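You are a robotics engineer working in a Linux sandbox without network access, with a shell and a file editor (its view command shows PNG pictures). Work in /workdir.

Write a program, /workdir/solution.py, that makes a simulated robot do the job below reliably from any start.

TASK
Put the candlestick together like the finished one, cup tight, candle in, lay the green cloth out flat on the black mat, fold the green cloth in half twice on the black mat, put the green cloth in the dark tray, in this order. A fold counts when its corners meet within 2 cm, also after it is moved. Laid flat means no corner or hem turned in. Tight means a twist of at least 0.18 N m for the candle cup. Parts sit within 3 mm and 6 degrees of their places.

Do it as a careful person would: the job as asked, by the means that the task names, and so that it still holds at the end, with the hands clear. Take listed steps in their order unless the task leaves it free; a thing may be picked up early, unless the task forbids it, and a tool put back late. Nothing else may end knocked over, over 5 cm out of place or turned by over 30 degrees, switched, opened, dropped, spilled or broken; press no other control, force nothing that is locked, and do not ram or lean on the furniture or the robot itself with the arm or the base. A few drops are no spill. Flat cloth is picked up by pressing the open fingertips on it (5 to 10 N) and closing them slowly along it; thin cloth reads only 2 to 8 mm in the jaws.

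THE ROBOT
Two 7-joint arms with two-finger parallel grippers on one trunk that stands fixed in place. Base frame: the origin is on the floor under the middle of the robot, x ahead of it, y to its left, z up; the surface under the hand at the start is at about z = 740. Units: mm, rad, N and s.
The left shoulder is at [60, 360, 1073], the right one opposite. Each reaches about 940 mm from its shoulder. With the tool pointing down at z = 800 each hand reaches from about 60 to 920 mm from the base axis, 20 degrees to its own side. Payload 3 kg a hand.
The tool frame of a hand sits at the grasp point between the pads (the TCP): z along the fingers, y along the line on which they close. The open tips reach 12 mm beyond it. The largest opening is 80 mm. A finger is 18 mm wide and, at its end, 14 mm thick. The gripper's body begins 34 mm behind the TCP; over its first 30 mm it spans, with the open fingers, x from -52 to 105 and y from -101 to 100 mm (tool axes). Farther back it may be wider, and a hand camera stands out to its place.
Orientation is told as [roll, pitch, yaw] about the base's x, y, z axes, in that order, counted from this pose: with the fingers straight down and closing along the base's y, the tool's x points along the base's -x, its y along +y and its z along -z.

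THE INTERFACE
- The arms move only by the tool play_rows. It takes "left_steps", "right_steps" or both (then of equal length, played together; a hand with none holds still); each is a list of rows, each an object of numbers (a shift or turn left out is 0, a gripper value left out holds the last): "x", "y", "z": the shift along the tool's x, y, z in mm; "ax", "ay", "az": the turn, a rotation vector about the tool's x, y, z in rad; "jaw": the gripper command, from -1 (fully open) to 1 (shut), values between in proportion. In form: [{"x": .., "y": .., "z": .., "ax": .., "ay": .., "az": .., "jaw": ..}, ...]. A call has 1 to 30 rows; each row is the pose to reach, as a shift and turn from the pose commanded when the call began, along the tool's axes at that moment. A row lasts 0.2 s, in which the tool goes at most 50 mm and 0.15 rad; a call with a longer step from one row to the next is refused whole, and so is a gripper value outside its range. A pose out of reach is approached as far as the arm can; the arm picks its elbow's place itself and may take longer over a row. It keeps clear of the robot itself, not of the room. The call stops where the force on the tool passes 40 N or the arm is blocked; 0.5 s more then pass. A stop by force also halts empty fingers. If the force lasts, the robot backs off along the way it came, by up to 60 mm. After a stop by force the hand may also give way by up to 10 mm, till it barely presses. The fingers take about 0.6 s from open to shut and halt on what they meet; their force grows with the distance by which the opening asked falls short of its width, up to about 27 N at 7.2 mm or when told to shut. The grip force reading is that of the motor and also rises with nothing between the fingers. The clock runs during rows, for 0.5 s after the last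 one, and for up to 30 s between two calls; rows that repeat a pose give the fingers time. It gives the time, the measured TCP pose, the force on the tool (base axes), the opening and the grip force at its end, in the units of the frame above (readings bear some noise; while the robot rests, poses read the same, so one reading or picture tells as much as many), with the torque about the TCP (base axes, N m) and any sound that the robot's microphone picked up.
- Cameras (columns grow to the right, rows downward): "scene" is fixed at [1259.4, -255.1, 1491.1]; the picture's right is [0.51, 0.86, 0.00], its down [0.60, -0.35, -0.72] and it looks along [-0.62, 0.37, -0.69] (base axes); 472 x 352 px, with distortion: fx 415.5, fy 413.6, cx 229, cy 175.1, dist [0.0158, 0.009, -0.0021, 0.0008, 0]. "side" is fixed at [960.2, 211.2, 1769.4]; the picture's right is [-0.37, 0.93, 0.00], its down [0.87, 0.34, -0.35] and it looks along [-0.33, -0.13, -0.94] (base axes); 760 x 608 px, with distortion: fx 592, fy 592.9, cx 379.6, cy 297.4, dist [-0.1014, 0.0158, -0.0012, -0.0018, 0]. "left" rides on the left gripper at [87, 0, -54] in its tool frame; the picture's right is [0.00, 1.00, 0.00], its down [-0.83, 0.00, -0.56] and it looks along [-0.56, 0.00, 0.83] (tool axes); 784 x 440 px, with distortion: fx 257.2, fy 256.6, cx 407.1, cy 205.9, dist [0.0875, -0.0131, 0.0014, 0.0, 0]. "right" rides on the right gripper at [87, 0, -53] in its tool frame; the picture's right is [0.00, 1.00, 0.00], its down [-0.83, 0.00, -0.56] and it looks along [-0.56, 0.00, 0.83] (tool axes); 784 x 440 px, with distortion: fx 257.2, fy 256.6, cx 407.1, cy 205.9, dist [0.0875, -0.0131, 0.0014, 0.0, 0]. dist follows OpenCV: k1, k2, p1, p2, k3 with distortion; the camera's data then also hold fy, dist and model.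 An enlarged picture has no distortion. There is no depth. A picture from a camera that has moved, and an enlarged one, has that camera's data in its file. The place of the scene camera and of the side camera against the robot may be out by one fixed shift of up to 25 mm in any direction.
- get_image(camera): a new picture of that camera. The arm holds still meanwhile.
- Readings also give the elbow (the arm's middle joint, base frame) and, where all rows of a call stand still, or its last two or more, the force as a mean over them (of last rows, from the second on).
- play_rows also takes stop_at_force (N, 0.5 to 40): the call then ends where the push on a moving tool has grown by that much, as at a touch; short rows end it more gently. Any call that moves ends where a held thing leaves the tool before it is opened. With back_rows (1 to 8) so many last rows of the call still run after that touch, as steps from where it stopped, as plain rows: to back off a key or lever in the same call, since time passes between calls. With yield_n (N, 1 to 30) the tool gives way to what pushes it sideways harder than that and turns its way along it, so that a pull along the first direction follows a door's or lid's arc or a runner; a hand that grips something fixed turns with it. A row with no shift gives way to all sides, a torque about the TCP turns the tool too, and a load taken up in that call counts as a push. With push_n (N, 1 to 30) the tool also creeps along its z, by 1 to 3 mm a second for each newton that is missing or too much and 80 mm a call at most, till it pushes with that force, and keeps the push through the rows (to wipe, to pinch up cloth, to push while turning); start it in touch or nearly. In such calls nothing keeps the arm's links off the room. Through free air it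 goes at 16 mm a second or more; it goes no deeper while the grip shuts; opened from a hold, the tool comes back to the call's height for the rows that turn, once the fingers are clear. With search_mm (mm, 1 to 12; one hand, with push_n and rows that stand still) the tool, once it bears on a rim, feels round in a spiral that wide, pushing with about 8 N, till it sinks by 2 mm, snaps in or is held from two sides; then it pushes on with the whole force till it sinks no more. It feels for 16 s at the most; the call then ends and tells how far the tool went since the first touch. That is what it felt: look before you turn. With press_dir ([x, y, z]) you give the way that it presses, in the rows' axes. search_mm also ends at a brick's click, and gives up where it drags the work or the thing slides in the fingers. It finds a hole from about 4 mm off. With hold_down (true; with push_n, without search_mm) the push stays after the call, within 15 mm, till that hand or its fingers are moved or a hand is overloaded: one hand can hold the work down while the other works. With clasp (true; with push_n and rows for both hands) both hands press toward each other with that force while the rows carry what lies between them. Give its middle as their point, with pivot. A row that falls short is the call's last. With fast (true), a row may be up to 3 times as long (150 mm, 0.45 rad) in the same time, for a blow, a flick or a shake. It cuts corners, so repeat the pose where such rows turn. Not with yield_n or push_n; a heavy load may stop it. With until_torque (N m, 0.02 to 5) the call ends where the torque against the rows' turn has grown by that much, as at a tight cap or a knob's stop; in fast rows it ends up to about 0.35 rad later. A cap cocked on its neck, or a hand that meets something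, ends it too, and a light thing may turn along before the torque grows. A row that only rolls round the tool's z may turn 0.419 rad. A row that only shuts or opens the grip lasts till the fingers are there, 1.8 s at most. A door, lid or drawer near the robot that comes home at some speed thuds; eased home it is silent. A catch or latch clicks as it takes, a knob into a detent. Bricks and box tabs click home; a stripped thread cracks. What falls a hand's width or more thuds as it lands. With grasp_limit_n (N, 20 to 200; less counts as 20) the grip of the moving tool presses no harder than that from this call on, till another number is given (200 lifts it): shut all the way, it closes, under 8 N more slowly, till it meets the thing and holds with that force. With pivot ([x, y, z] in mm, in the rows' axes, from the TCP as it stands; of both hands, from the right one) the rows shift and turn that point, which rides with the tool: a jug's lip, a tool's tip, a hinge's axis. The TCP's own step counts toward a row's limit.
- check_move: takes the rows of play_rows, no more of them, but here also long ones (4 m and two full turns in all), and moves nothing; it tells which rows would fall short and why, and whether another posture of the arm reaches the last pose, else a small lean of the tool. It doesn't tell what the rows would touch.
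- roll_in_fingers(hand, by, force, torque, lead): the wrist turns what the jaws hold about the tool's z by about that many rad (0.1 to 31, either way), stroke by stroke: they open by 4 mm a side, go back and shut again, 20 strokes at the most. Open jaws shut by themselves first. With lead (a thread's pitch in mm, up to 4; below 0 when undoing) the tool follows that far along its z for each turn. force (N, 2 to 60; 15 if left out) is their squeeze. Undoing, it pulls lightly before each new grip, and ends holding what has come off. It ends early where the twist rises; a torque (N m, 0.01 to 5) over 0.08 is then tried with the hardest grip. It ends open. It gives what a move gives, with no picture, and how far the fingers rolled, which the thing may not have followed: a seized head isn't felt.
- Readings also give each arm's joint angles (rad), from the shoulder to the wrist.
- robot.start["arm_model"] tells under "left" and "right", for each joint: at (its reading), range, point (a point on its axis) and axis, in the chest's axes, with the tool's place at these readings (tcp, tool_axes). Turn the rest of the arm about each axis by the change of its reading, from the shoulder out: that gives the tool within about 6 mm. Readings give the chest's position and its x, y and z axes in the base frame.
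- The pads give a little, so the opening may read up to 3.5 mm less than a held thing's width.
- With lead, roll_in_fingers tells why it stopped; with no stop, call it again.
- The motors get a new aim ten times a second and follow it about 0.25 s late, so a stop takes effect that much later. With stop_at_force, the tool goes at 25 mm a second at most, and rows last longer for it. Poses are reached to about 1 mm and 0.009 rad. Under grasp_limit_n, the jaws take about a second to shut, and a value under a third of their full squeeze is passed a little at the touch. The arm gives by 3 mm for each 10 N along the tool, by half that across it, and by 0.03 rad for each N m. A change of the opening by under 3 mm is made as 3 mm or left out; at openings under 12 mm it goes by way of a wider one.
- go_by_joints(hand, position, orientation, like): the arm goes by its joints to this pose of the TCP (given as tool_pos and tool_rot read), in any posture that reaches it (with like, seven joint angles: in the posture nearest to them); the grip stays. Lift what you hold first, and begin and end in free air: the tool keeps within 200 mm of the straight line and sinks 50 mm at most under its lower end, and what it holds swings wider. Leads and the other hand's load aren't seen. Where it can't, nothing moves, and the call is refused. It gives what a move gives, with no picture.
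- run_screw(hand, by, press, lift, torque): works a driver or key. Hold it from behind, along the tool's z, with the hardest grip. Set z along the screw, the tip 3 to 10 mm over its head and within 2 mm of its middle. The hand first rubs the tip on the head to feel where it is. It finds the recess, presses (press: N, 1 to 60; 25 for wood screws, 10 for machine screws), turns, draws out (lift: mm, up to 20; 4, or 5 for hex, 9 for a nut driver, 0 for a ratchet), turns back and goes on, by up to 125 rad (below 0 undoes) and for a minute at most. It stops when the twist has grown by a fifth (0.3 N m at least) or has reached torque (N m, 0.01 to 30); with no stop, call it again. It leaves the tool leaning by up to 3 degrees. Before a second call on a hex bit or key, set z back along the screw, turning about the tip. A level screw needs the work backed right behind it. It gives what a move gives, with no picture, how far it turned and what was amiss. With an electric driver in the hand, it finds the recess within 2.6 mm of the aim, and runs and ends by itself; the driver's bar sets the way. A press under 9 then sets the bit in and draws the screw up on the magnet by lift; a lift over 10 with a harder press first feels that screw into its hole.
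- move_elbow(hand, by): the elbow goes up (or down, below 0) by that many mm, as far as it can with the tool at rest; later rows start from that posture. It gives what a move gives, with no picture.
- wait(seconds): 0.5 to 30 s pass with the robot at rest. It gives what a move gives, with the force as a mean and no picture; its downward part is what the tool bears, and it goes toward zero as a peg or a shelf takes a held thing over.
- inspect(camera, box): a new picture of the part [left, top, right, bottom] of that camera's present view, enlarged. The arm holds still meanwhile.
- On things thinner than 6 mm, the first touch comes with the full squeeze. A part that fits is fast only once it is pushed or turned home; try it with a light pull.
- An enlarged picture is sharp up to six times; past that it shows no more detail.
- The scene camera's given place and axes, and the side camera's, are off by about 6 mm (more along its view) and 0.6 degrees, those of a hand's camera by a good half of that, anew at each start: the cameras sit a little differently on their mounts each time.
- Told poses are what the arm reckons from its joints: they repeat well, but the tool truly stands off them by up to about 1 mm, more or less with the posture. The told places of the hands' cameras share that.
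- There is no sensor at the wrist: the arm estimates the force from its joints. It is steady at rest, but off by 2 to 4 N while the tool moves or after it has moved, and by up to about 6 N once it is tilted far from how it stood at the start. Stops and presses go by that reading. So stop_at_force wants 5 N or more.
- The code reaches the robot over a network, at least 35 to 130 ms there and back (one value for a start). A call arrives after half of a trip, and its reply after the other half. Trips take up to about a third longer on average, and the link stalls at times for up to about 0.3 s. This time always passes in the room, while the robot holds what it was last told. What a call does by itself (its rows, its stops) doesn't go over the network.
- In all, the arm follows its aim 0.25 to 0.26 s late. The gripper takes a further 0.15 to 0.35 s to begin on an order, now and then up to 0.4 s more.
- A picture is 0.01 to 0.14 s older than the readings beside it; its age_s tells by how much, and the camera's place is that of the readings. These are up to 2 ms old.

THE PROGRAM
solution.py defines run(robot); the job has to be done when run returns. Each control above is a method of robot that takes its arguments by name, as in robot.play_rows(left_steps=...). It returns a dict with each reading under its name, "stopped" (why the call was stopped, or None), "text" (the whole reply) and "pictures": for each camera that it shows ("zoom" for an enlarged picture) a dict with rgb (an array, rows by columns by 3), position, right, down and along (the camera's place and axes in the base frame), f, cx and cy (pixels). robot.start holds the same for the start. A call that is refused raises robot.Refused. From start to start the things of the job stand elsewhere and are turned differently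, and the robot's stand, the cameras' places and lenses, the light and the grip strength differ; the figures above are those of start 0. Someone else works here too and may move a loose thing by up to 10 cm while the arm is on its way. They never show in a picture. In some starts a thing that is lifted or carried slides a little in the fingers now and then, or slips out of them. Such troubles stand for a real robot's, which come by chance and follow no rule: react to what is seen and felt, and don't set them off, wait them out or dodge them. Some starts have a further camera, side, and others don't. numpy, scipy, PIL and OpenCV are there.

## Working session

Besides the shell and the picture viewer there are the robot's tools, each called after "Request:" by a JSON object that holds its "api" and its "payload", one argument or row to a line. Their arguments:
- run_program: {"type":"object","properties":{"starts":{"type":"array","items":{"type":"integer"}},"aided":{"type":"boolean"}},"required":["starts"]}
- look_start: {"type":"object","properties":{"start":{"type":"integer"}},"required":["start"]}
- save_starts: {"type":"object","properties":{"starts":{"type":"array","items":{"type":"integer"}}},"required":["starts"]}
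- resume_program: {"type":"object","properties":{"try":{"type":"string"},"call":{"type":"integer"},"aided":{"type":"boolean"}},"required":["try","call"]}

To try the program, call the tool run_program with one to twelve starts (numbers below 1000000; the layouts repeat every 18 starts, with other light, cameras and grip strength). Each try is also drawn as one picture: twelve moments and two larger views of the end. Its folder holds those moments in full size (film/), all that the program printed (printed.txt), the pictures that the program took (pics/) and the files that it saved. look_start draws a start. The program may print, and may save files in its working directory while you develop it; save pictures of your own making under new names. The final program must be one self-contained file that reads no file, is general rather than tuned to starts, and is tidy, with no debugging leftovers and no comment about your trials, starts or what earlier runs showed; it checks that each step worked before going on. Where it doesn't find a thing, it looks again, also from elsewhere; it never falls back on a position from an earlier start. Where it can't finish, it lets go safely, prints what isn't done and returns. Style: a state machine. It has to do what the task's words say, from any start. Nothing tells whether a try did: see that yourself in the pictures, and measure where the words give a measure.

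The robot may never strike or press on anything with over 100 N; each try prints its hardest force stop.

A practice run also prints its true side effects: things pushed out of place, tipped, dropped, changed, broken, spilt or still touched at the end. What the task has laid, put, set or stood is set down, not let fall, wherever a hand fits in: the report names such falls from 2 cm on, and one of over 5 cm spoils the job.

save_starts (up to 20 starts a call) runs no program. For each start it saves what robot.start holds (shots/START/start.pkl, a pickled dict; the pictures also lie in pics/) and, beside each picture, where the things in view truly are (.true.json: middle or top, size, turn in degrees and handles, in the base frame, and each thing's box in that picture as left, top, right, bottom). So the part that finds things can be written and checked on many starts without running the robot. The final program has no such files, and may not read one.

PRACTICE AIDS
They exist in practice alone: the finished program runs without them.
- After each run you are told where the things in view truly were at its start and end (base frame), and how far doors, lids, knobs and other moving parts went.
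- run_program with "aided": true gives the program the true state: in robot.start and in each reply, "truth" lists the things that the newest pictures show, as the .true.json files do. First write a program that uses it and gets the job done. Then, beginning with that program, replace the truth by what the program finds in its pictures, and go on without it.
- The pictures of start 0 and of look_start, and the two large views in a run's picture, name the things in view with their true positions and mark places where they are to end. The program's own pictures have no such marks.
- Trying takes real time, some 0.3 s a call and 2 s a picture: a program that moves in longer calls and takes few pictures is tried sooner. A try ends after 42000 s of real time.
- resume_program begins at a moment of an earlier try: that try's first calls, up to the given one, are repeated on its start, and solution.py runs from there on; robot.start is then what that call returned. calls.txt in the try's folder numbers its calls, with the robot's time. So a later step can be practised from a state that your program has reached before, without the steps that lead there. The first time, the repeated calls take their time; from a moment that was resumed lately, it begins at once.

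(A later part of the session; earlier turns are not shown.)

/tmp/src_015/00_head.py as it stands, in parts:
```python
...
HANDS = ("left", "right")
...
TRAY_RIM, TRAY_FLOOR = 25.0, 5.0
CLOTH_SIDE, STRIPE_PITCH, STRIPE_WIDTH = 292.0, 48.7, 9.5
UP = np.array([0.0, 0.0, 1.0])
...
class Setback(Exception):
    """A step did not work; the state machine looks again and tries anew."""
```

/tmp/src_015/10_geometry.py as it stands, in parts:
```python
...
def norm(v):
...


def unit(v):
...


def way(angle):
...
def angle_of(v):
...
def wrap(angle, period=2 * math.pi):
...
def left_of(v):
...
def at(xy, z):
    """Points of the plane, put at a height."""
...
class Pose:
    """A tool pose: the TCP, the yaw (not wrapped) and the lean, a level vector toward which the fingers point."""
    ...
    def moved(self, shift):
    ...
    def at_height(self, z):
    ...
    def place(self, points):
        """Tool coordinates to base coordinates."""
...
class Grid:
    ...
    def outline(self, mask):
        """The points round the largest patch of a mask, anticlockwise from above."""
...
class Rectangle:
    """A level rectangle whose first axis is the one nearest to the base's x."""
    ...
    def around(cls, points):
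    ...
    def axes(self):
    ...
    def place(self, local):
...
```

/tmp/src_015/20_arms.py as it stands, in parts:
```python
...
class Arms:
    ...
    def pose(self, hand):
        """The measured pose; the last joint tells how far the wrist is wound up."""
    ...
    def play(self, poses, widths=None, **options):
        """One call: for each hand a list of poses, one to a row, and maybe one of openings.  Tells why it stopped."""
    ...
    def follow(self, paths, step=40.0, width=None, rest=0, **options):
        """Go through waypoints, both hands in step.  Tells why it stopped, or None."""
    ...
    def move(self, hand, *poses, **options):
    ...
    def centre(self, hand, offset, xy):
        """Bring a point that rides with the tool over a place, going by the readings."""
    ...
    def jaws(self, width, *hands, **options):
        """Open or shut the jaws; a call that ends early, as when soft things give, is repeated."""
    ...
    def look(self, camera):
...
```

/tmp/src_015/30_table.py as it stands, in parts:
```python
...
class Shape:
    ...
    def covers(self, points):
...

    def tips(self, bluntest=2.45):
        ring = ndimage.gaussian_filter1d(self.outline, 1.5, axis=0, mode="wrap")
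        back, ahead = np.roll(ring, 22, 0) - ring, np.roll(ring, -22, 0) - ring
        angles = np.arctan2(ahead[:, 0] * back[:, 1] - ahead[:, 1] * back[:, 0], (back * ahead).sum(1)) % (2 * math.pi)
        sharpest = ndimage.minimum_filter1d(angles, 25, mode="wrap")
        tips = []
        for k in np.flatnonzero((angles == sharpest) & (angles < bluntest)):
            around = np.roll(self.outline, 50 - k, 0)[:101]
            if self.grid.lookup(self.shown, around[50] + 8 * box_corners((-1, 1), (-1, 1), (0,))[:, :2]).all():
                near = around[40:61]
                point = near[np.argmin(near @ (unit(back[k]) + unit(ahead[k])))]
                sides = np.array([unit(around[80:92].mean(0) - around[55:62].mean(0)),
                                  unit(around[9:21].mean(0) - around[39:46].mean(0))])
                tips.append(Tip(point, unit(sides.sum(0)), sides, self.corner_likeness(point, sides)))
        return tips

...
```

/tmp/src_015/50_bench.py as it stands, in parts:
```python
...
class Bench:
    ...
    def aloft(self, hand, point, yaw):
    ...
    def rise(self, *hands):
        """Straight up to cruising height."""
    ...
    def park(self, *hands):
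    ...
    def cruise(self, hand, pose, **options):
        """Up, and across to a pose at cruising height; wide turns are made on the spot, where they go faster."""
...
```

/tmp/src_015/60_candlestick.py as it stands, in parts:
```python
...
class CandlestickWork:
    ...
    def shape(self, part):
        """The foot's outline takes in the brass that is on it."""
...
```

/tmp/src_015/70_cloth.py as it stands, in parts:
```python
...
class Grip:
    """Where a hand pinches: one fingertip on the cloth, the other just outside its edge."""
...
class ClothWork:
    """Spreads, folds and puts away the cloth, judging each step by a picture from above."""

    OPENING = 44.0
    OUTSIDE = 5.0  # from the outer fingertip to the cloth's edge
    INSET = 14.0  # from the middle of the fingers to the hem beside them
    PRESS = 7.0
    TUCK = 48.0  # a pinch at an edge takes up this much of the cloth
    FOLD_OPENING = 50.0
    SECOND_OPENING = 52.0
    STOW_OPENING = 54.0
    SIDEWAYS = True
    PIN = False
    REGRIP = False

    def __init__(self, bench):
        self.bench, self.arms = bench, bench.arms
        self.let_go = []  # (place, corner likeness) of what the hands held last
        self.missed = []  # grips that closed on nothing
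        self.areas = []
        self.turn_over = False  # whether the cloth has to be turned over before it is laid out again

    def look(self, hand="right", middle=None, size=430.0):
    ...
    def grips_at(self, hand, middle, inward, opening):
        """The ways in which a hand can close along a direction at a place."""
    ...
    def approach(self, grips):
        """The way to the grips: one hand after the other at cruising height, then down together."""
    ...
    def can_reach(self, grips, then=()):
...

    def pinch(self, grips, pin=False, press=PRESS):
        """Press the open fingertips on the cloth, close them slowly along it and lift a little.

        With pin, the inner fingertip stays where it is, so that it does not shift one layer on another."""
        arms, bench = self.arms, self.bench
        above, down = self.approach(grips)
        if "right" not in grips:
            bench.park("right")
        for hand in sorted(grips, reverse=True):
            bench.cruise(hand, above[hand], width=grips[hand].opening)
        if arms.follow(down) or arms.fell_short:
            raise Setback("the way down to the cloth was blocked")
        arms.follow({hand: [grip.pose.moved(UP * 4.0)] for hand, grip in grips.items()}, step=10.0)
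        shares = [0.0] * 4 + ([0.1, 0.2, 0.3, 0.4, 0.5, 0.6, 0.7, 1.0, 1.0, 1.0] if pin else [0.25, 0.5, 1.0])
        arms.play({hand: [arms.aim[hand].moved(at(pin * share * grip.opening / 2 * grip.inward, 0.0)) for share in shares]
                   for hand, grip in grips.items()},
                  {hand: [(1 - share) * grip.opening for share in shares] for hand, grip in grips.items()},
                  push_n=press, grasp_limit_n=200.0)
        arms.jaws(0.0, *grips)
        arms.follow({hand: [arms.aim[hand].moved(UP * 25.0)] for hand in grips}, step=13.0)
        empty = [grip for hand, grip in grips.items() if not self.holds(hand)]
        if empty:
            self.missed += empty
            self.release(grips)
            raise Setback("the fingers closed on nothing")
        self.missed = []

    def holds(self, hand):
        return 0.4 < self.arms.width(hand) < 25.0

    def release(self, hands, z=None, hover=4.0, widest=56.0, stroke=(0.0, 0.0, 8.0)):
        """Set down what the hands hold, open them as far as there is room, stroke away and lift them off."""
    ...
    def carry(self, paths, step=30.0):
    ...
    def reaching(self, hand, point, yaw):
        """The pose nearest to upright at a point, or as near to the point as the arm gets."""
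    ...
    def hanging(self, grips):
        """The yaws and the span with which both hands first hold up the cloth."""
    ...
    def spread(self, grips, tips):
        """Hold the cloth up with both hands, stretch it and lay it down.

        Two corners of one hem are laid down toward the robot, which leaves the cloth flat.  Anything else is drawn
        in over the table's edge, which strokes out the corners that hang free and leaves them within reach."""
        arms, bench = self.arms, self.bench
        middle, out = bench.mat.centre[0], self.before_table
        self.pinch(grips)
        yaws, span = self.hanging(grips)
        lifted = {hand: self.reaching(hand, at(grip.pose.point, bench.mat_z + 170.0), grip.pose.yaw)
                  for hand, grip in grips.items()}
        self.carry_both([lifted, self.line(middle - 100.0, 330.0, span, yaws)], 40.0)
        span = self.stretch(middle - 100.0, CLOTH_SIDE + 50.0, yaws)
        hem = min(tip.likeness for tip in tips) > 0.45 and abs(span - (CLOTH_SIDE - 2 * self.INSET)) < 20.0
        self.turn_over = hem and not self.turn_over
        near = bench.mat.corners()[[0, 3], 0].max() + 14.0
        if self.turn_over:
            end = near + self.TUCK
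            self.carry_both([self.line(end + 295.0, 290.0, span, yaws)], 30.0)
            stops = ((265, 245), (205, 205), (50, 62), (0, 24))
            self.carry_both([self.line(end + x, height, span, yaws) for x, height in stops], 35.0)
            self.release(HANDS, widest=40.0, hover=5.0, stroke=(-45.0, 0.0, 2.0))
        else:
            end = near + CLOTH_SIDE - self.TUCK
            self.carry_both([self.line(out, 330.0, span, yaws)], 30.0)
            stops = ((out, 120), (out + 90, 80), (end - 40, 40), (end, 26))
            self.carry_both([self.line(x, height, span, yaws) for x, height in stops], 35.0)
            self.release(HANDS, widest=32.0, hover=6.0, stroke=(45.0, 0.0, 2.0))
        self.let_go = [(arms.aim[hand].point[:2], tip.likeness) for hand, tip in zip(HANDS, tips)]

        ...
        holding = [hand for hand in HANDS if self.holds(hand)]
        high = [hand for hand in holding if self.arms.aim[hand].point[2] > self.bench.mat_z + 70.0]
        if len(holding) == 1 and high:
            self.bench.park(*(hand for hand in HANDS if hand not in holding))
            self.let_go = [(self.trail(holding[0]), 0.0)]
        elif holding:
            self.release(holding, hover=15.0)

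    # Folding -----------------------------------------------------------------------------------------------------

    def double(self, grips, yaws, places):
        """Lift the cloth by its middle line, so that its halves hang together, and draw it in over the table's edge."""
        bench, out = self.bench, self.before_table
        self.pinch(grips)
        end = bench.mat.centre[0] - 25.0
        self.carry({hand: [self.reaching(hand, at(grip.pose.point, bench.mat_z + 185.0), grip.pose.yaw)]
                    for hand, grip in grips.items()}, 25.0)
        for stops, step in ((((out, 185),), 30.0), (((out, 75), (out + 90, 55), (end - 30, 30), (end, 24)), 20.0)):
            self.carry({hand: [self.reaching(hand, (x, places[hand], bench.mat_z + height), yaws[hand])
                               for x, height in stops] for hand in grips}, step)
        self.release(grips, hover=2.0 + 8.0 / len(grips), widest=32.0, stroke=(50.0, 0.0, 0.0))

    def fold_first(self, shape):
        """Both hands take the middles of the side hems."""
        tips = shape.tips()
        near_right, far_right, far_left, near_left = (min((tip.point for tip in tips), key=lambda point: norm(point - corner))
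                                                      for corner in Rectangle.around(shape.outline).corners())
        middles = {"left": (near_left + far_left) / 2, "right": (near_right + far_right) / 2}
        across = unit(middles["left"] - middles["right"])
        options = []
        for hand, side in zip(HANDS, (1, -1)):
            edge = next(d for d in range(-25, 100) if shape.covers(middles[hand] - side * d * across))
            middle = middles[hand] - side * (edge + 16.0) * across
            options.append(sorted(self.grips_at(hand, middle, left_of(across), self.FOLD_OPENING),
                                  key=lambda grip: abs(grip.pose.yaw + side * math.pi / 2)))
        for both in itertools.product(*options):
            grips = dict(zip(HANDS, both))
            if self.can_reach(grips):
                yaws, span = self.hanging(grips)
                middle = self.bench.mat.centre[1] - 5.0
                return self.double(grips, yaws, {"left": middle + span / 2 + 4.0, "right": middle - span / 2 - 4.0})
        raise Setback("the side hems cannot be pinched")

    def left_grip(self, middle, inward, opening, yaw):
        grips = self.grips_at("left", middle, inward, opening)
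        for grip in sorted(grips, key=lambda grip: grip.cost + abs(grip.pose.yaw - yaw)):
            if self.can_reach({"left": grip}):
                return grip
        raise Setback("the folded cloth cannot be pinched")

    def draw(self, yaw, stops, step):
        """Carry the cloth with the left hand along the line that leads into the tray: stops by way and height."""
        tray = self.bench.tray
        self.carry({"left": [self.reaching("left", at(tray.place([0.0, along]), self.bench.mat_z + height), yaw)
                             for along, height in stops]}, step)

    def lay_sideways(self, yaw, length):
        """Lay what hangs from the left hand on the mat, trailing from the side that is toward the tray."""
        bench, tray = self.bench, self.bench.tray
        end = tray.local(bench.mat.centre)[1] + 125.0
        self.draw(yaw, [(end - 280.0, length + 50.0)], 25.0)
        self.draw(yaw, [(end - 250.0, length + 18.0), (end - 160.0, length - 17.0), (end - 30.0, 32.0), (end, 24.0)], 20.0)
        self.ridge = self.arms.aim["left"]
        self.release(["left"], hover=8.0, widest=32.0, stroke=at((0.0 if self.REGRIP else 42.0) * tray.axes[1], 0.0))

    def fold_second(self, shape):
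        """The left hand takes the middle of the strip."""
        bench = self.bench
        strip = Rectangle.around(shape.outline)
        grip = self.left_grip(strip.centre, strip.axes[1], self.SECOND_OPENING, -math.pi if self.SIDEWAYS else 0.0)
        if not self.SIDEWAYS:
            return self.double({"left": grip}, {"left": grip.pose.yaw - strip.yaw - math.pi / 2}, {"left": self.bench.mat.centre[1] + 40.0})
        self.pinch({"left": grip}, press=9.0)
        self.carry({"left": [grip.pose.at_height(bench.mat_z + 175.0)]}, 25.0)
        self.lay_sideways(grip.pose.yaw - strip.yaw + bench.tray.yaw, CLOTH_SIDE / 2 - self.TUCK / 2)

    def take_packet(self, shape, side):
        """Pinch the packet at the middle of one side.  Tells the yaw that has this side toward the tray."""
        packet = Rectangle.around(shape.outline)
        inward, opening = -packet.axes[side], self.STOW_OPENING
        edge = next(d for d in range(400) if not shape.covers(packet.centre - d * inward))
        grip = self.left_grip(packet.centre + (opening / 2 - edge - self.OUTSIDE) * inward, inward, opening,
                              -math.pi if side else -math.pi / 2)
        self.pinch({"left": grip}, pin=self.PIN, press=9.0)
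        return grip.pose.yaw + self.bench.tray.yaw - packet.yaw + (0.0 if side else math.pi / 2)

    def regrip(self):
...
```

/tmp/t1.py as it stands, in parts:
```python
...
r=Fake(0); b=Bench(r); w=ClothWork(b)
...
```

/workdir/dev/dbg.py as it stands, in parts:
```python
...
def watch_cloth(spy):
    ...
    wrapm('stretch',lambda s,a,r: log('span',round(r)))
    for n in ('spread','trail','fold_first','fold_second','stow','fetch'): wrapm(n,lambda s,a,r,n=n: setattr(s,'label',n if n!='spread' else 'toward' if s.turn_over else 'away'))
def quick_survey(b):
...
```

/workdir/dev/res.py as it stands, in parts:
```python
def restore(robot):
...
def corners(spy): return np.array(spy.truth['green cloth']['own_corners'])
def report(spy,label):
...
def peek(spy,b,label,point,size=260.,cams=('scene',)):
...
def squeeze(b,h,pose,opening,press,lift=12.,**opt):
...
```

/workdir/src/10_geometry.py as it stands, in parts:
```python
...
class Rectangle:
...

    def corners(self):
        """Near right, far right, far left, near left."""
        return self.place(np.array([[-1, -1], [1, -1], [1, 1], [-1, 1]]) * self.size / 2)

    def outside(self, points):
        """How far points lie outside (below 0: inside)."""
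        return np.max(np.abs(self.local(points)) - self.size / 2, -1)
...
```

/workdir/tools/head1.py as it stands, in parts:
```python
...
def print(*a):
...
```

View /workdir/view/a.png

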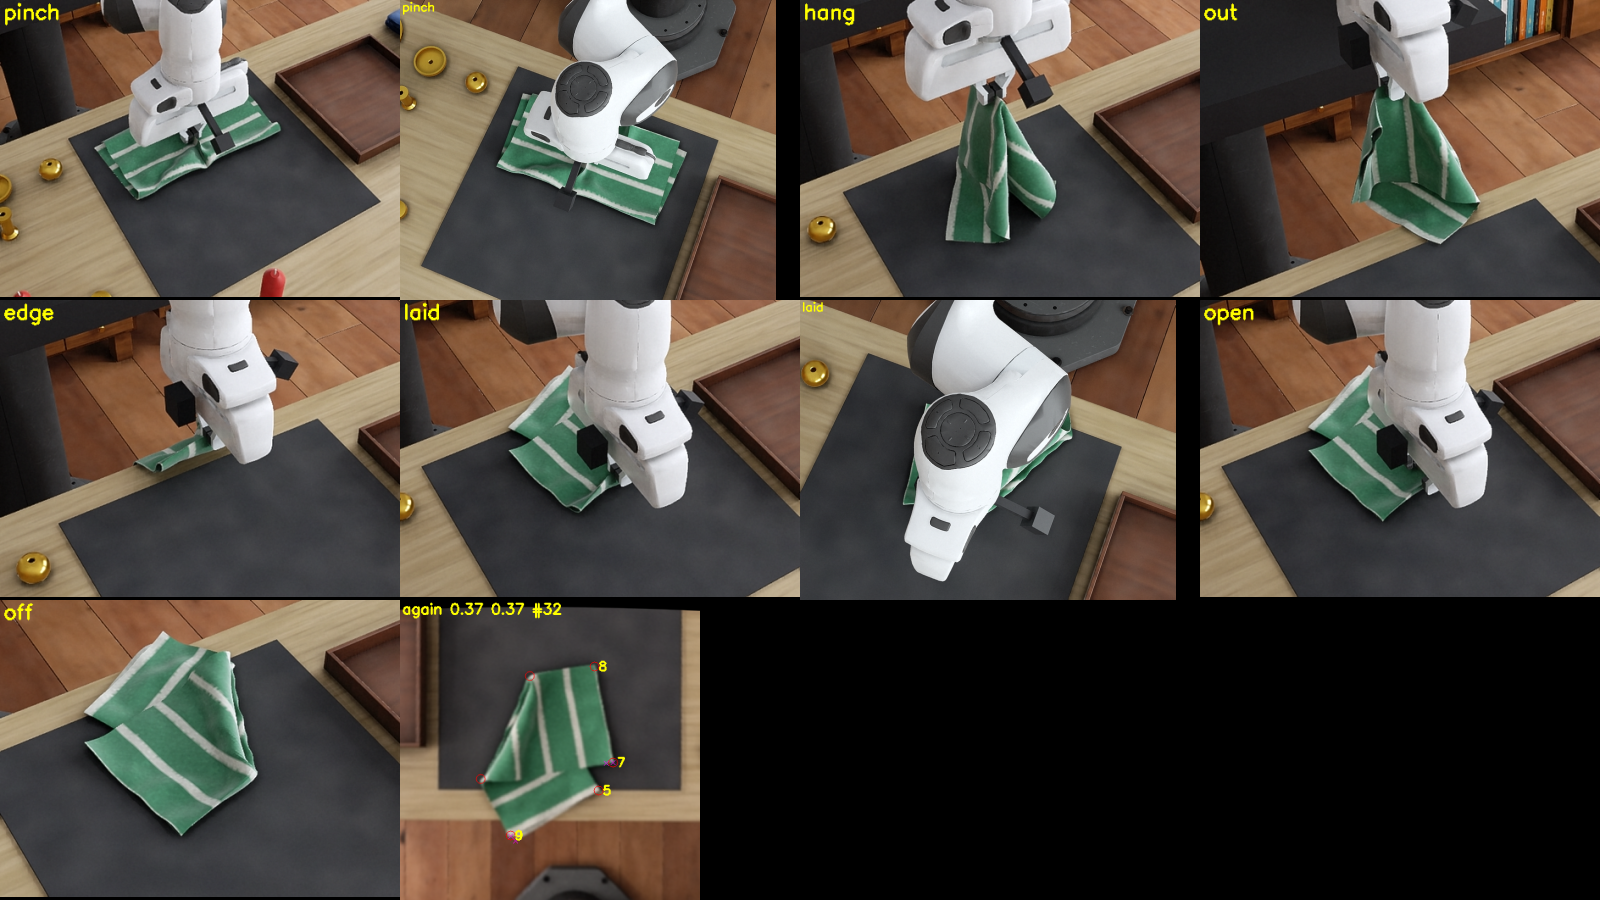

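```bash
cd /workdir
cat > dev/r3.py <<'E'
def run(robot):
    spec,spy,b,w=restore(robot); a=b.arms; h='left'
    try:
        s=w.look('left',b.mat.centre+[-60,0],360.); report(spy,'strip'); r=Rectangle.around(s.outline)
        g=w.grips_at(h,r.centre,r.axes[1],50.); g=min(g,key=lambda g:g.cost+abs(g.pose.yaw+math.pi)); p=g.pose
        e=p.moved(at(r.axes[0]*(r.size[0]/2-16),0))
        b.cruise(h,b.aloft(h,e.point,p.yaw),width=50.); a.move(h,e.moved(UP*80),e.moved(UP*20))
        squeeze(b,h,e,50.,7.,lift=22.)
        peek(spy,b,'edge pinch',at(r.centre,760),330.)
        a.move(h,e.moved(UP*6),step=10.); a.jaws(44.,h); a.move(h,e.moved(UP*16),p.moved(UP*16),step=20.)
        peek(spy,b,'shifted',at(r.centre,760),330.)
        squeeze(b,h,p,44.,7.)
        peek(spy,b,'pinch',at(r.centre,760),330.)
        a.move(h,p.at_height(b.mat_z+185),step=25.); peek(spy,b,'hang',a.aim[h].point-UP*70)
        out=w.before_table; y=b.mat.centre[1]
        P=lambda x,z:Pose((x,y+20,b.mat_z+z),-math.pi/2)
        a.move(h,P(out,185),step=25.); peek(spy,b,'out',a.aim[h].point-UP*70)
        a.move(h,P(out,75),P(out+90,55),step=20.); peek(spy,b,'edge',a.aim[h].point-[50,0,40])
        a.move(h,P(705,34),P(735,28),step=20.); peek(spy,b,'laid',a.aim[h].point-[70,0,0],cams=('scene','side'))
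        a.jaws(32.,h); peek(spy,b,'open',a.aim[h].point-[70,0,0])
        a.move(h,a.aim[h].moved(UP*50),step=15.); b.rise(h)
        s=w.look('left',np.array([665.,y+20]),300.); peek(spy,b,'off',(665,y+20,750),200.)
    except Exception: print(_tb.format_exc()[-400:])
E
python tools/build.py lib dbg states res r3
```

```text
2279 lines
```

Request:
{"api": "resume_program", "payload": {
  "try": "016_start0",
  "call": 100,
  "aided": true
}}

```text
start 0: the program ran to its end; ended at 258 s after 39 calls; force stops 0; side effects: none; picture: runs/019_start0/film.png
truly, at the start (base frame, mm): candlestick foot middle [786.0, -171.0, 810.0], turned -88.0 degrees; brass ball middle [637.0, -140.0, 753.0], turned -65.0 degrees; brass stem middle [710.0, -231.0, 765.0], turned -103.0 degrees; brass collar middle [877.0, -162.0, 748.0], turned -92.0 degrees; drip pan middle [631.0, -229.0, 748.0], turned -99.0 degrees; red candle middle [869.0, -250.0, 790.0], turned -60.0 degrees; candle cup middle [701.0, -284.0, 758.0], turned 167.0 degrees; green cloth middle [759.0, 109.0, 764.0], its own corners [[753.0, 122.0, 743.0], [726.0, 14.0, 744.0], [723.0, 123.0, 762.0], [767.0, 234.0, 743.0]], 20% lying open; black mat top [760.0, 90.0, 742.0], turned -90.0 degrees; dark tray top [755.0, 400.0, 745.0], turned -90.0 degrees; mallet rest middle [700.0, -382.0, 768.0], turned -90.0 degrees; mallet rest middle [700.0, -438.0, 768.0], turned -90.0 degrees; gong post middle [850.0, -382.0, 857.0], turned -90.0 degrees; red crest middle [772.0, -410.0, 771.0], turned -90.0 degrees; gong post middle [850.0, -438.0, 857.0], turned -90.0 degrees; drilled parts block middle [775.0, -410.0, 751.0], turned -90.0 degrees
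truly, at the end (base frame, mm): candlestick foot middle [613.0, -346.0, 810.0], turned -86.0 degrees; brass ball middle [637.0, -140.0, 753.0], turned -65.0 degrees; brass stem middle [710.0, -231.0, 765.0], turned -103.0 degrees; brass collar middle [877.0, -162.0, 748.0], turned -92.0 degrees; drip pan middle [631.0, -229.0, 748.0], turned -99.0 degrees; red candle middle [869.0, -250.0, 790.0], turned -60.0 degrees; candle cup middle [701.0, -284.0, 758.0], turned 167.0 degrees; green cloth middle [696.0, 113.0, 746.0], its own corners [[618.0, 54.0, 745.0], [623.0, 49.0, 746.0], [623.0, 46.0, 757.0], [618.0, 55.0, 752.0]], 27% lying open; black mat top [760.0, 90.0, 742.0], turned -90.0 degrees; dark tray top [755.0, 400.0, 745.0], turned -90.0 degrees; mallet rest middle [700.0, -382.0, 768.0], turned -90.0 degrees; mallet rest middle [700.0, -438.0, 768.0], turned -90.0 degrees; red crest middle [772.0, -410.0, 771.0], turned -90.0 degrees; gong post middle [850.0, -382.0, 857.0], turned -90.0 degrees; gong post middle [850.0, -438.0, 857.0], turned -90.0 degrees; drilled parts block middle [775.0, -410.0, 751.0], turned -90.0 degrees
strip D2 298 D3 298 [[621,-66,2],[616,-64,1],[615,232,10],[620,231,6]]
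edge pinch w5.5,32.0 D2 289 D3 289 [[635,-62,2],[630,-61,1],[628,227,10],[632,226,6]]
shifted w44.5,32.0 D2 290 D3 290 [[635,-63,2],[630,-61,1],[628,227,10],[632,226,6]]
pinch w3.9,32.0 D2 245 D3 245 [[629,-37,2],[625,-36,1],[627,208,10],[630,207,6]]
hang w3.9,32.0 D2 28 D3 29 [[630,75,46],[626,75,50],[619,101,52],[629,95,49]]
out w3.6,32.0 D2 27 D3 28 [[512,55,47],[511,49,52],[489,41,54],[494,54,49]]
edge w3.6,32.0 D2 17 D3 19 [[521,48,-48],[520,44,-44],[506,40,-39],[510,49,-44]]
laid w3.6,32.0 D2 8 D3 14 [[618,54,3],[623,49,4],[619,46,15],[617,54,9]]
open w31.7,32.0 D2 8 D3 14 [[618,54,3],[623,49,4],[619,47,15],[617,55,9]]
off w80.1,32.0 D2 10 D3 15 [[618,54,3],[623,49,4],[623,46,15],[618,55,10]]
```

```bash
cd /workdir; python tools/snaps.py
```

```text
/workdir/runs/019_start0
```

View /workdir/view/a.png

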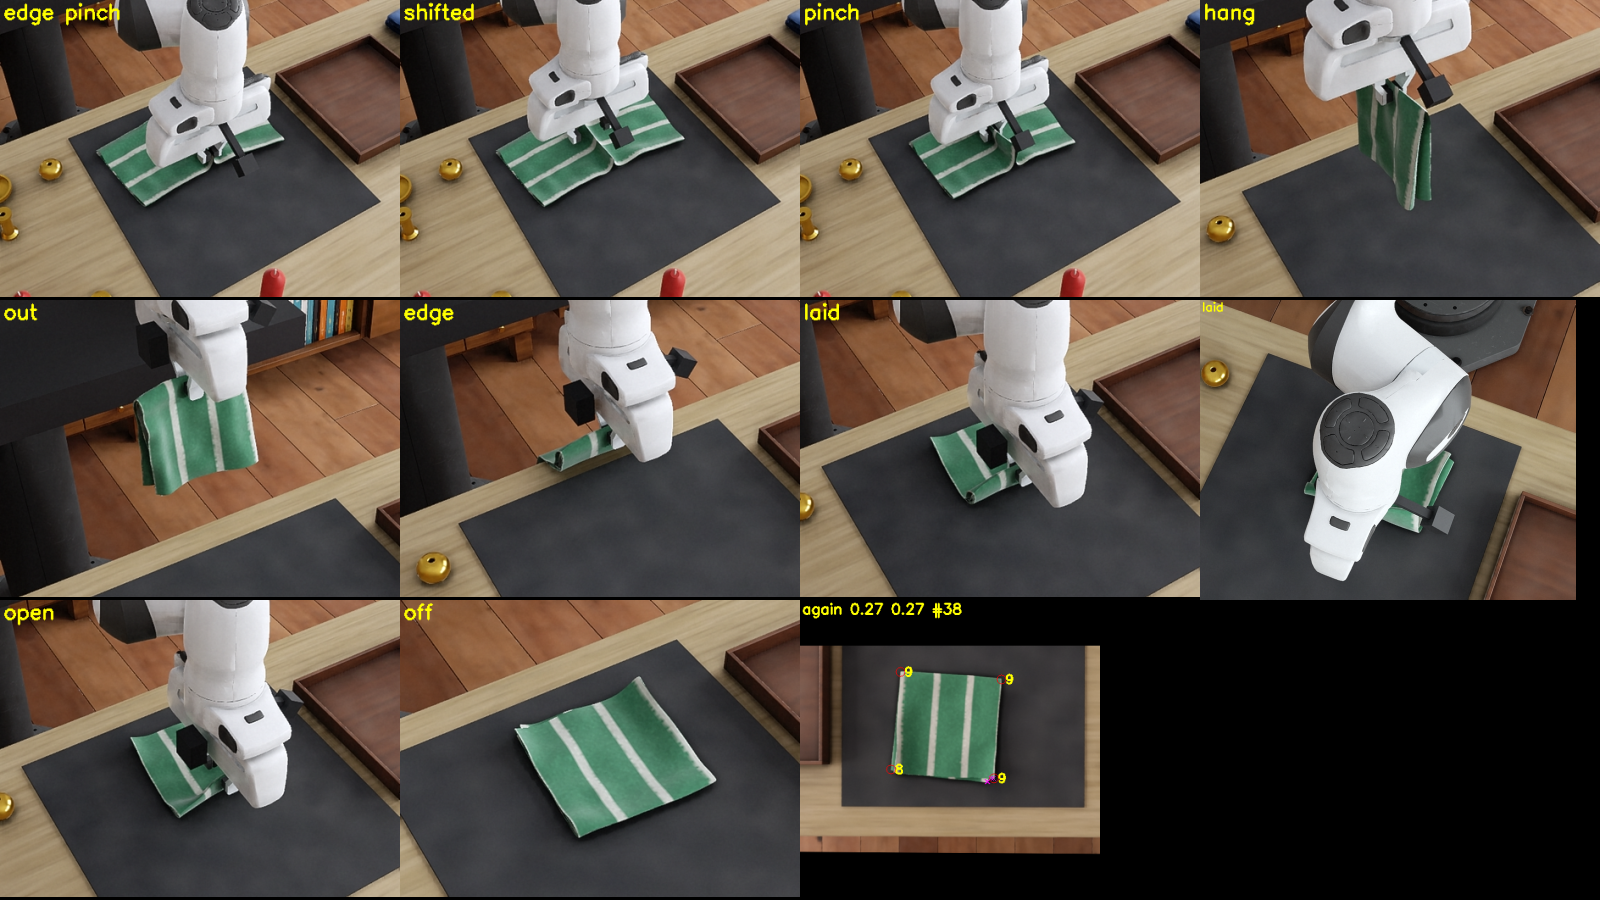

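```bash
cd /workdir
python - <<'E'
s=open('/workdir/src/70_cloth.py').read()
s=s.replace('''    SECOND_OPENING = 52.0
    STOW_OPENING = 54.0
    SIDEWAYS = True
    PIN = False
    REGRIP = False
''','''    STOW_OPENING = 54.0
    PIN = False
''')
old=s[s.index('    def pinch(self, grips, pin=False'):s.index('    def holds(self')]
new='''    def pinch(self, grips, pin=False):
        arms, bench = self.arms, self.bench
        above, down = self.approach(grips)
        if "right" not in grips:
            bench.park("right")
        for hand in sorted(grips, reverse=True):
            bench.cruise(hand, above[hand], width=grips[hand].opening)
        if arms.follow(down) or arms.fell_short:
            raise Setback("the way down to the cloth was blocked")
        self.close_on(grips, pin)

    def close_on(self, grips, pin=False):
        """Press the open fingertips on the cloth, close them slowly along it and lift a little.

        With pin, the inner fingertip stays where it is, so that it does not shift one layer on another."""
        arms = self.arms
        arms.follow({hand: [grip.pose.moved(UP * 5.0)] for hand, grip in grips.items()}, step=10.0)
        shares = [0.0] * 4 + ([0.1, 0.2, 0.3, 0.4, 0.5, 0.6, 0.7, 1.0, 1.0, 1.0] if pin else [0.25, 0.5, 1.0])
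        arms.play({hand: [arms.aim[hand].moved(at(pin * share * grip.opening / 2 * grip.inward, 0.0)) for share in shares]
                   for hand, grip in grips.items()},
                  {hand: [(1 - share) * grip.opening for share in shares] for hand, grip in grips.items()},
                  push_n=self.PRESS, grasp_limit_n=200.0)
        arms.jaws(0.0, *grips)
        arms.follow({hand: [arms.aim[hand].moved(UP * 25.0)] for hand in grips}, step=13.0)
        empty = [grip for hand, grip in grips.items() if not self.holds(hand)]
        if empty:
            self.missed += empty
            self.release(grips)
            raise Setback("the fingers closed on nothing")
        self.missed = []

'''
s=s.replace(old,new)
s=s.replace("            end = near + CLOTH_SIDE - self.TUCK\n","            end = near + CLOTH_SIDE - self.TUCK + 22.0\n")
s=s[:s.index('    # Folding ---')]+'''    # Folding -----------------------------------------------------------------------------------------------------

    def draw_in(self, yaws, places, end):
        """Lift the cloth by its middle line, so that its halves hang together, and draw it in over the table's edge."""
        bench, out = self.bench, self.before_table
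        self.carry({hand: [self.reaching(hand, at(self.arms.aim[hand].point, bench.mat_z + 185.0), self.arms.aim[hand].yaw)]
                    for hand in yaws}, 25.0)
        for stops, step in ((((out, 185),), 30.0), (((out, 75), (out + 90, 55), (end, 30)), 20.0)):
            self.carry({hand: [self.reaching(hand, (x, places[hand], bench.mat_z + height), yaws[hand])
                               for x, height in stops] for hand in yaws}, step)

    def fold_first(self, shape):
        """Both hands take the middles of the side hems."""
        near_right, far_right, far_left, near_left = shape.corners()
        middles = {"left": (near_left + far_left) / 2, "right": (near_right + far_right) / 2}
        across = unit(middles["left"] - middles["right"])
        options = []
        for hand, side in zip(HANDS, (1, -1)):
            edge = next(d for d in range(-25, 100) if shape.covers(middles[hand] - side * d * across))
            middle = middles[hand] - side * (edge + 16.0) * across
            options.append(sorted(self.grips_at(hand, middle, left_of(across), self.FOLD_OPENING),
                                  key=lambda grip: abs(grip.pose.yaw + side * math.pi / 2)))
        for both in itertools.product(*options):
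            grips = dict(zip(HANDS, both))
            if self.can_reach(grips):
                self.pinch(grips)
                yaws, span = self.hanging(grips)
                x, y = self.bench.mat.centre - [22.0, 5.0]
                self.draw_in(yaws, {"left": y + span / 2 + 4.0, "right": y - span / 2 - 4.0}, x)
                return self.release(HANDS, hover=15.0, widest=32.0, stroke=(25.0, 0.0, 8.0))
        raise Setback("the side hems cannot be pinched")

    def left_grip(self, middle, inward, opening):
        grips = self.grips_at("left", middle, inward, opening)
        for grip in sorted(grips, key=lambda grip: grip.cost + abs(grip.pose.yaw)):
            if self.can_reach({"left": grip}):
                return grip
        raise Setback("the folded cloth cannot be pinched")

    def take_strip(self, shape):
        """Take both layers of the strip in its middle.  Tells the yaw at which the strip runs along y.

        There the fingers would raise the upper layer alone, so they first raise a ridge where the layers are joined."""
        arms = self.arms
        _, right, left, _ = shape.corners()
        along = unit(left - right)
        edge = self.left_grip((left + right) / 2 + 16.0 * left_of(along), along, self.FOLD_OPENING)
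        middle = Grip(edge.pose.moved(at((CLOTH_SIDE / 4 - 16.0) * left_of(along), 0.0)), along, self.OPENING, 0.0)
        self.pinch({"left": edge})
        arms.move("left", edge.pose.moved(UP * 6.0), step=10.0)
        arms.jaws(middle.opening, "left")
        arms.move("left", edge.pose.moved(UP * 16.0), middle.pose.moved(UP * 16.0), step=20.0)
        self.close_on({"left": middle})
        return middle.pose.yaw - angle_of(along) + math.pi / 2

    def fold_second(self, shape):
        """The left hand draws the strip in like the first fold, then round to the left, so that this fold faces the tray."""
        bench, radius = self.bench, 110.0
        yaw = self.take_strip(shape)
        turn = np.array([bench.tray.centre[0] - 5.0 - radius, bench.mat.centre[1] + 25.0])
        self.draw_in({"left": yaw - math.pi / 2}, {"left": turn[1] - radius}, turn[0])
        curve = [Pose(at(turn + radius * way(angle), bench.mat_z + 30.0), yaw + angle)
                 for angle in np.linspace(-math.pi / 2, 0.0, 7)[1:]]
        self.carry({"left": curve + [curve[-1].moved([0.0, 95.0, -2.0])]}, 16.0)
        self.release(["left"], hover=16.0, widest=32.0, stroke=(0.0, 15.0, 10.0))

    def stow(self, shape):
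        """The left hand takes the packet by its last fold and draws it over the rim into the tray."""
        bench, tray = self.bench, self.bench.tray
        _, _, far, near = shape.corners()
        inward = left_of(unit(near - far))
        grip = self.left_grip((far + near) / 2 + (self.STOW_OPENING / 2 - self.OUTSIDE) * inward, inward, self.STOW_OPENING)
        self.pinch({"left": grip}, pin=self.PIN)
        yaw = grip.pose.yaw + wrap(angle_of(-tray.axes[1]) - angle_of(inward))
        rim = -tray.size[1] / 2
        end = rim + 30.0 + CLOTH_SIDE / 2 - self.TUCK
        for stops in (((rim - 25.0, 62.0), (rim + 45.0, 62.0)), ((end - 20.0, 45.0), (end, 34.0))):
            self.carry({"left": [self.reaching("left", at(tray.place([0.0, along]), bench.mat_z + height), yaw)
                                 for along, height in stops]}, 15.0)
        self.release(["left"], z=bench.table_z + TRAY_FLOOR, hover=16.0, widest=24.0, stroke=at(20.0 * tray.axes[1], 10.0))
'''
open('/workdir/src/70_cloth.py','w').write(s)
s=open('/workdir/src/30_table.py').read()
s=s.replace('''    def tips(self, bluntest=2.45):''','''    def corners(self):
        """The outline's points nearest to the corners of the rectangle round it."""
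        return [self.outline[np.argmin(np.linalg.norm(self.outline - corner, axis=1))]
                for corner in Rectangle.around(self.outline).corners()]

    def tips(self, bluntest=2.45):''')
open('/workdir/src/30_table.py','w').write(s)
s=open('/workdir/dev/dbg.py').read()
s=s.replace(",'stow','fetch')",",'stow')")
open('/workdir/dev/dbg.py','w').write(s)
E
cat >> dev/res.py <<'E'
def peeking(spy,b,w,names=('carry','close_on')):
    for n in names:
        def g(*a,f=getattr(w,n),n=n,**k):
            r=f(*a,**k); peek(spy,b,n,b.arms.aim['left'].point-[0,40,20],260.); return r
        setattr(w,n,g)
E
cat > dev/r4.py <<'E'
def run(robot):
    spec,spy,b,w=restore(robot); a=b.arms; h='left'
    try:
        s=w.look('left',b.mat.centre+[-60,0],360.); report(spy,'strip')
        peeking(spy,b,w)
        w.fold_second(s)
        s=w.look('left',b.mat.centre+[-10,70],300.); report(spy,'packet')
        w.stow(s)
        s=w.look('left',b.tray.centre,260.); peek(spy,b,'tray',at(b.tray.centre,750),200.)
    except Exception: print(_tb.format_exc()[-400:])
E
python tools/build.py lib dbg states res r4
```

```text
2247 lines
```

Request:
{"api": "resume_program", "payload": {
  "try": "016_start0",
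  "call": 100,
  "aided": true
}}

```text
start 0: the program ran to its end; ended at 293 s after 59 calls; force stops 0; side effects: none; picture: runs/020_start0/film.png
truly, at the start (base frame, mm): candlestick foot middle [786.0, -171.0, 810.0], turned -88.0 degrees; brass ball middle [637.0, -140.0, 753.0], turned -65.0 degrees; brass stem middle [710.0, -231.0, 765.0], turned -103.0 degrees; brass collar middle [877.0, -162.0, 748.0], turned -92.0 degrees; drip pan middle [631.0, -229.0, 748.0], turned -99.0 degrees; red candle middle [869.0, -250.0, 790.0], turned -60.0 degrees; candle cup middle [701.0, -284.0, 758.0], turned 167.0 degrees; green cloth middle [759.0, 109.0, 764.0], its own corners [[753.0, 122.0, 743.0], [726.0, 14.0, 744.0], [723.0, 123.0, 762.0], [767.0, 234.0, 743.0]], 20% lying open; black mat top [760.0, 90.0, 742.0], turned -90.0 degrees; dark tray top [755.0, 400.0, 745.0], turned -90.0 degrees; mallet rest middle [700.0, -382.0, 768.0], turned -90.0 degrees; mallet rest middle [700.0, -438.0, 768.0], turned -90.0 degrees; gong post middle [850.0, -382.0, 857.0], turned -90.0 degrees; red crest middle [772.0, -410.0, 771.0], turned -90.0 degrees; gong post middle [850.0, -438.0, 857.0], turned -90.0 degrees; drilled parts block middle [775.0, -410.0, 751.0], turned -90.0 degrees
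truly, at the end (base frame, mm): candlestick foot middle [613.0, -346.0, 810.0], turned -86.0 degrees; brass ball middle [637.0, -140.0, 753.0], turned -65.0 degrees; brass stem middle [710.0, -231.0, 765.0], turned -103.0 degrees; brass collar middle [877.0, -162.0, 748.0], turned -92.0 degrees; drip pan middle [631.0, -229.0, 748.0], turned -99.0 degrees; red candle middle [869.0, -250.0, 790.0], turned -60.0 degrees; candle cup middle [701.0, -284.0, 758.0], turned 167.0 degrees; green cloth middle [755.0, 388.0, 750.0], its own corners [[687.0, 318.0, 750.0], [686.0, 318.0, 752.0], [684.0, 319.0, 746.0], [690.0, 317.0, 747.0]], 26% lying open; black mat top [760.0, 90.0, 742.0], turned -90.0 degrees; dark tray top [755.0, 400.0, 745.0], turned -90.0 degrees; dark tray middle [755.0, 400.0, 752.0], turned -90.0 degrees; mallet rest middle [700.0, -382.0, 768.0], turned -90.0 degrees; mallet rest middle [700.0, -438.0, 768.0], turned -90.0 degrees; folded blue t-shirt middle [728.0, 657.0, 771.0], turned -89.0 degrees; red crest middle [772.0, -410.0, 771.0], turned -90.0 degrees; gong post middle [850.0, -382.0, 857.0], turned -90.0 degrees
strip D2 298 D3 298 [[621,-66,2],[616,-64,1],[615,232,10],[620,231,6]]
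close_on w5.5,32.0 D2 285 D3 285 [[635,-61,2],[630,-59,1],[627,224,10],[631,223,6]]
close_on w3.4,32.0 D2 235 D3 235 [[629,-35,2],[625,-33,1],[624,200,10],[628,199,7]]
carry w3.4,32.0 D2 30 D3 30 [[629,73,49],[624,66,57],[617,95,56],[628,91,50]]
carry w3.4,32.0 D2 30 D3 32 [[491,56,46],[493,71,55],[516,73,55],[512,63,50]]
carry w3.4,32.0 D2 14 D3 14 [[531,76,2],[528,79,3],[541,83,-1],[533,73,-1]]
carry w3.4,32.0 D2 14 D3 14 [[685,94,5],[683,93,6],[677,105,1],[688,97,1]]
packet D2 13 D3 13 [[685,95,5],[683,94,6],[677,105,1],[688,98,1]]
close_on w7.8,32.0 D2 14 D3 14 [[687,122,5],[685,122,7],[678,130,1],[689,122,1]]
carry w7.8,32.0 D2 8 D3 8 [[688,245,2],[686,245,3],[684,249,1],[690,244,1]]
carry w7.8,32.0 D2 6 D3 7 [[687,318,8],[687,317,10],[684,319,4],[690,318,5]]
tray w80.1,32.0 D2 6 D3 6 [[687,318,8],[686,318,10],[684,319,4],[690,317,5]]
```

```bash
cd /workdir; python tools/snaps.py
```

```text
/workdir/runs/020_start0
```

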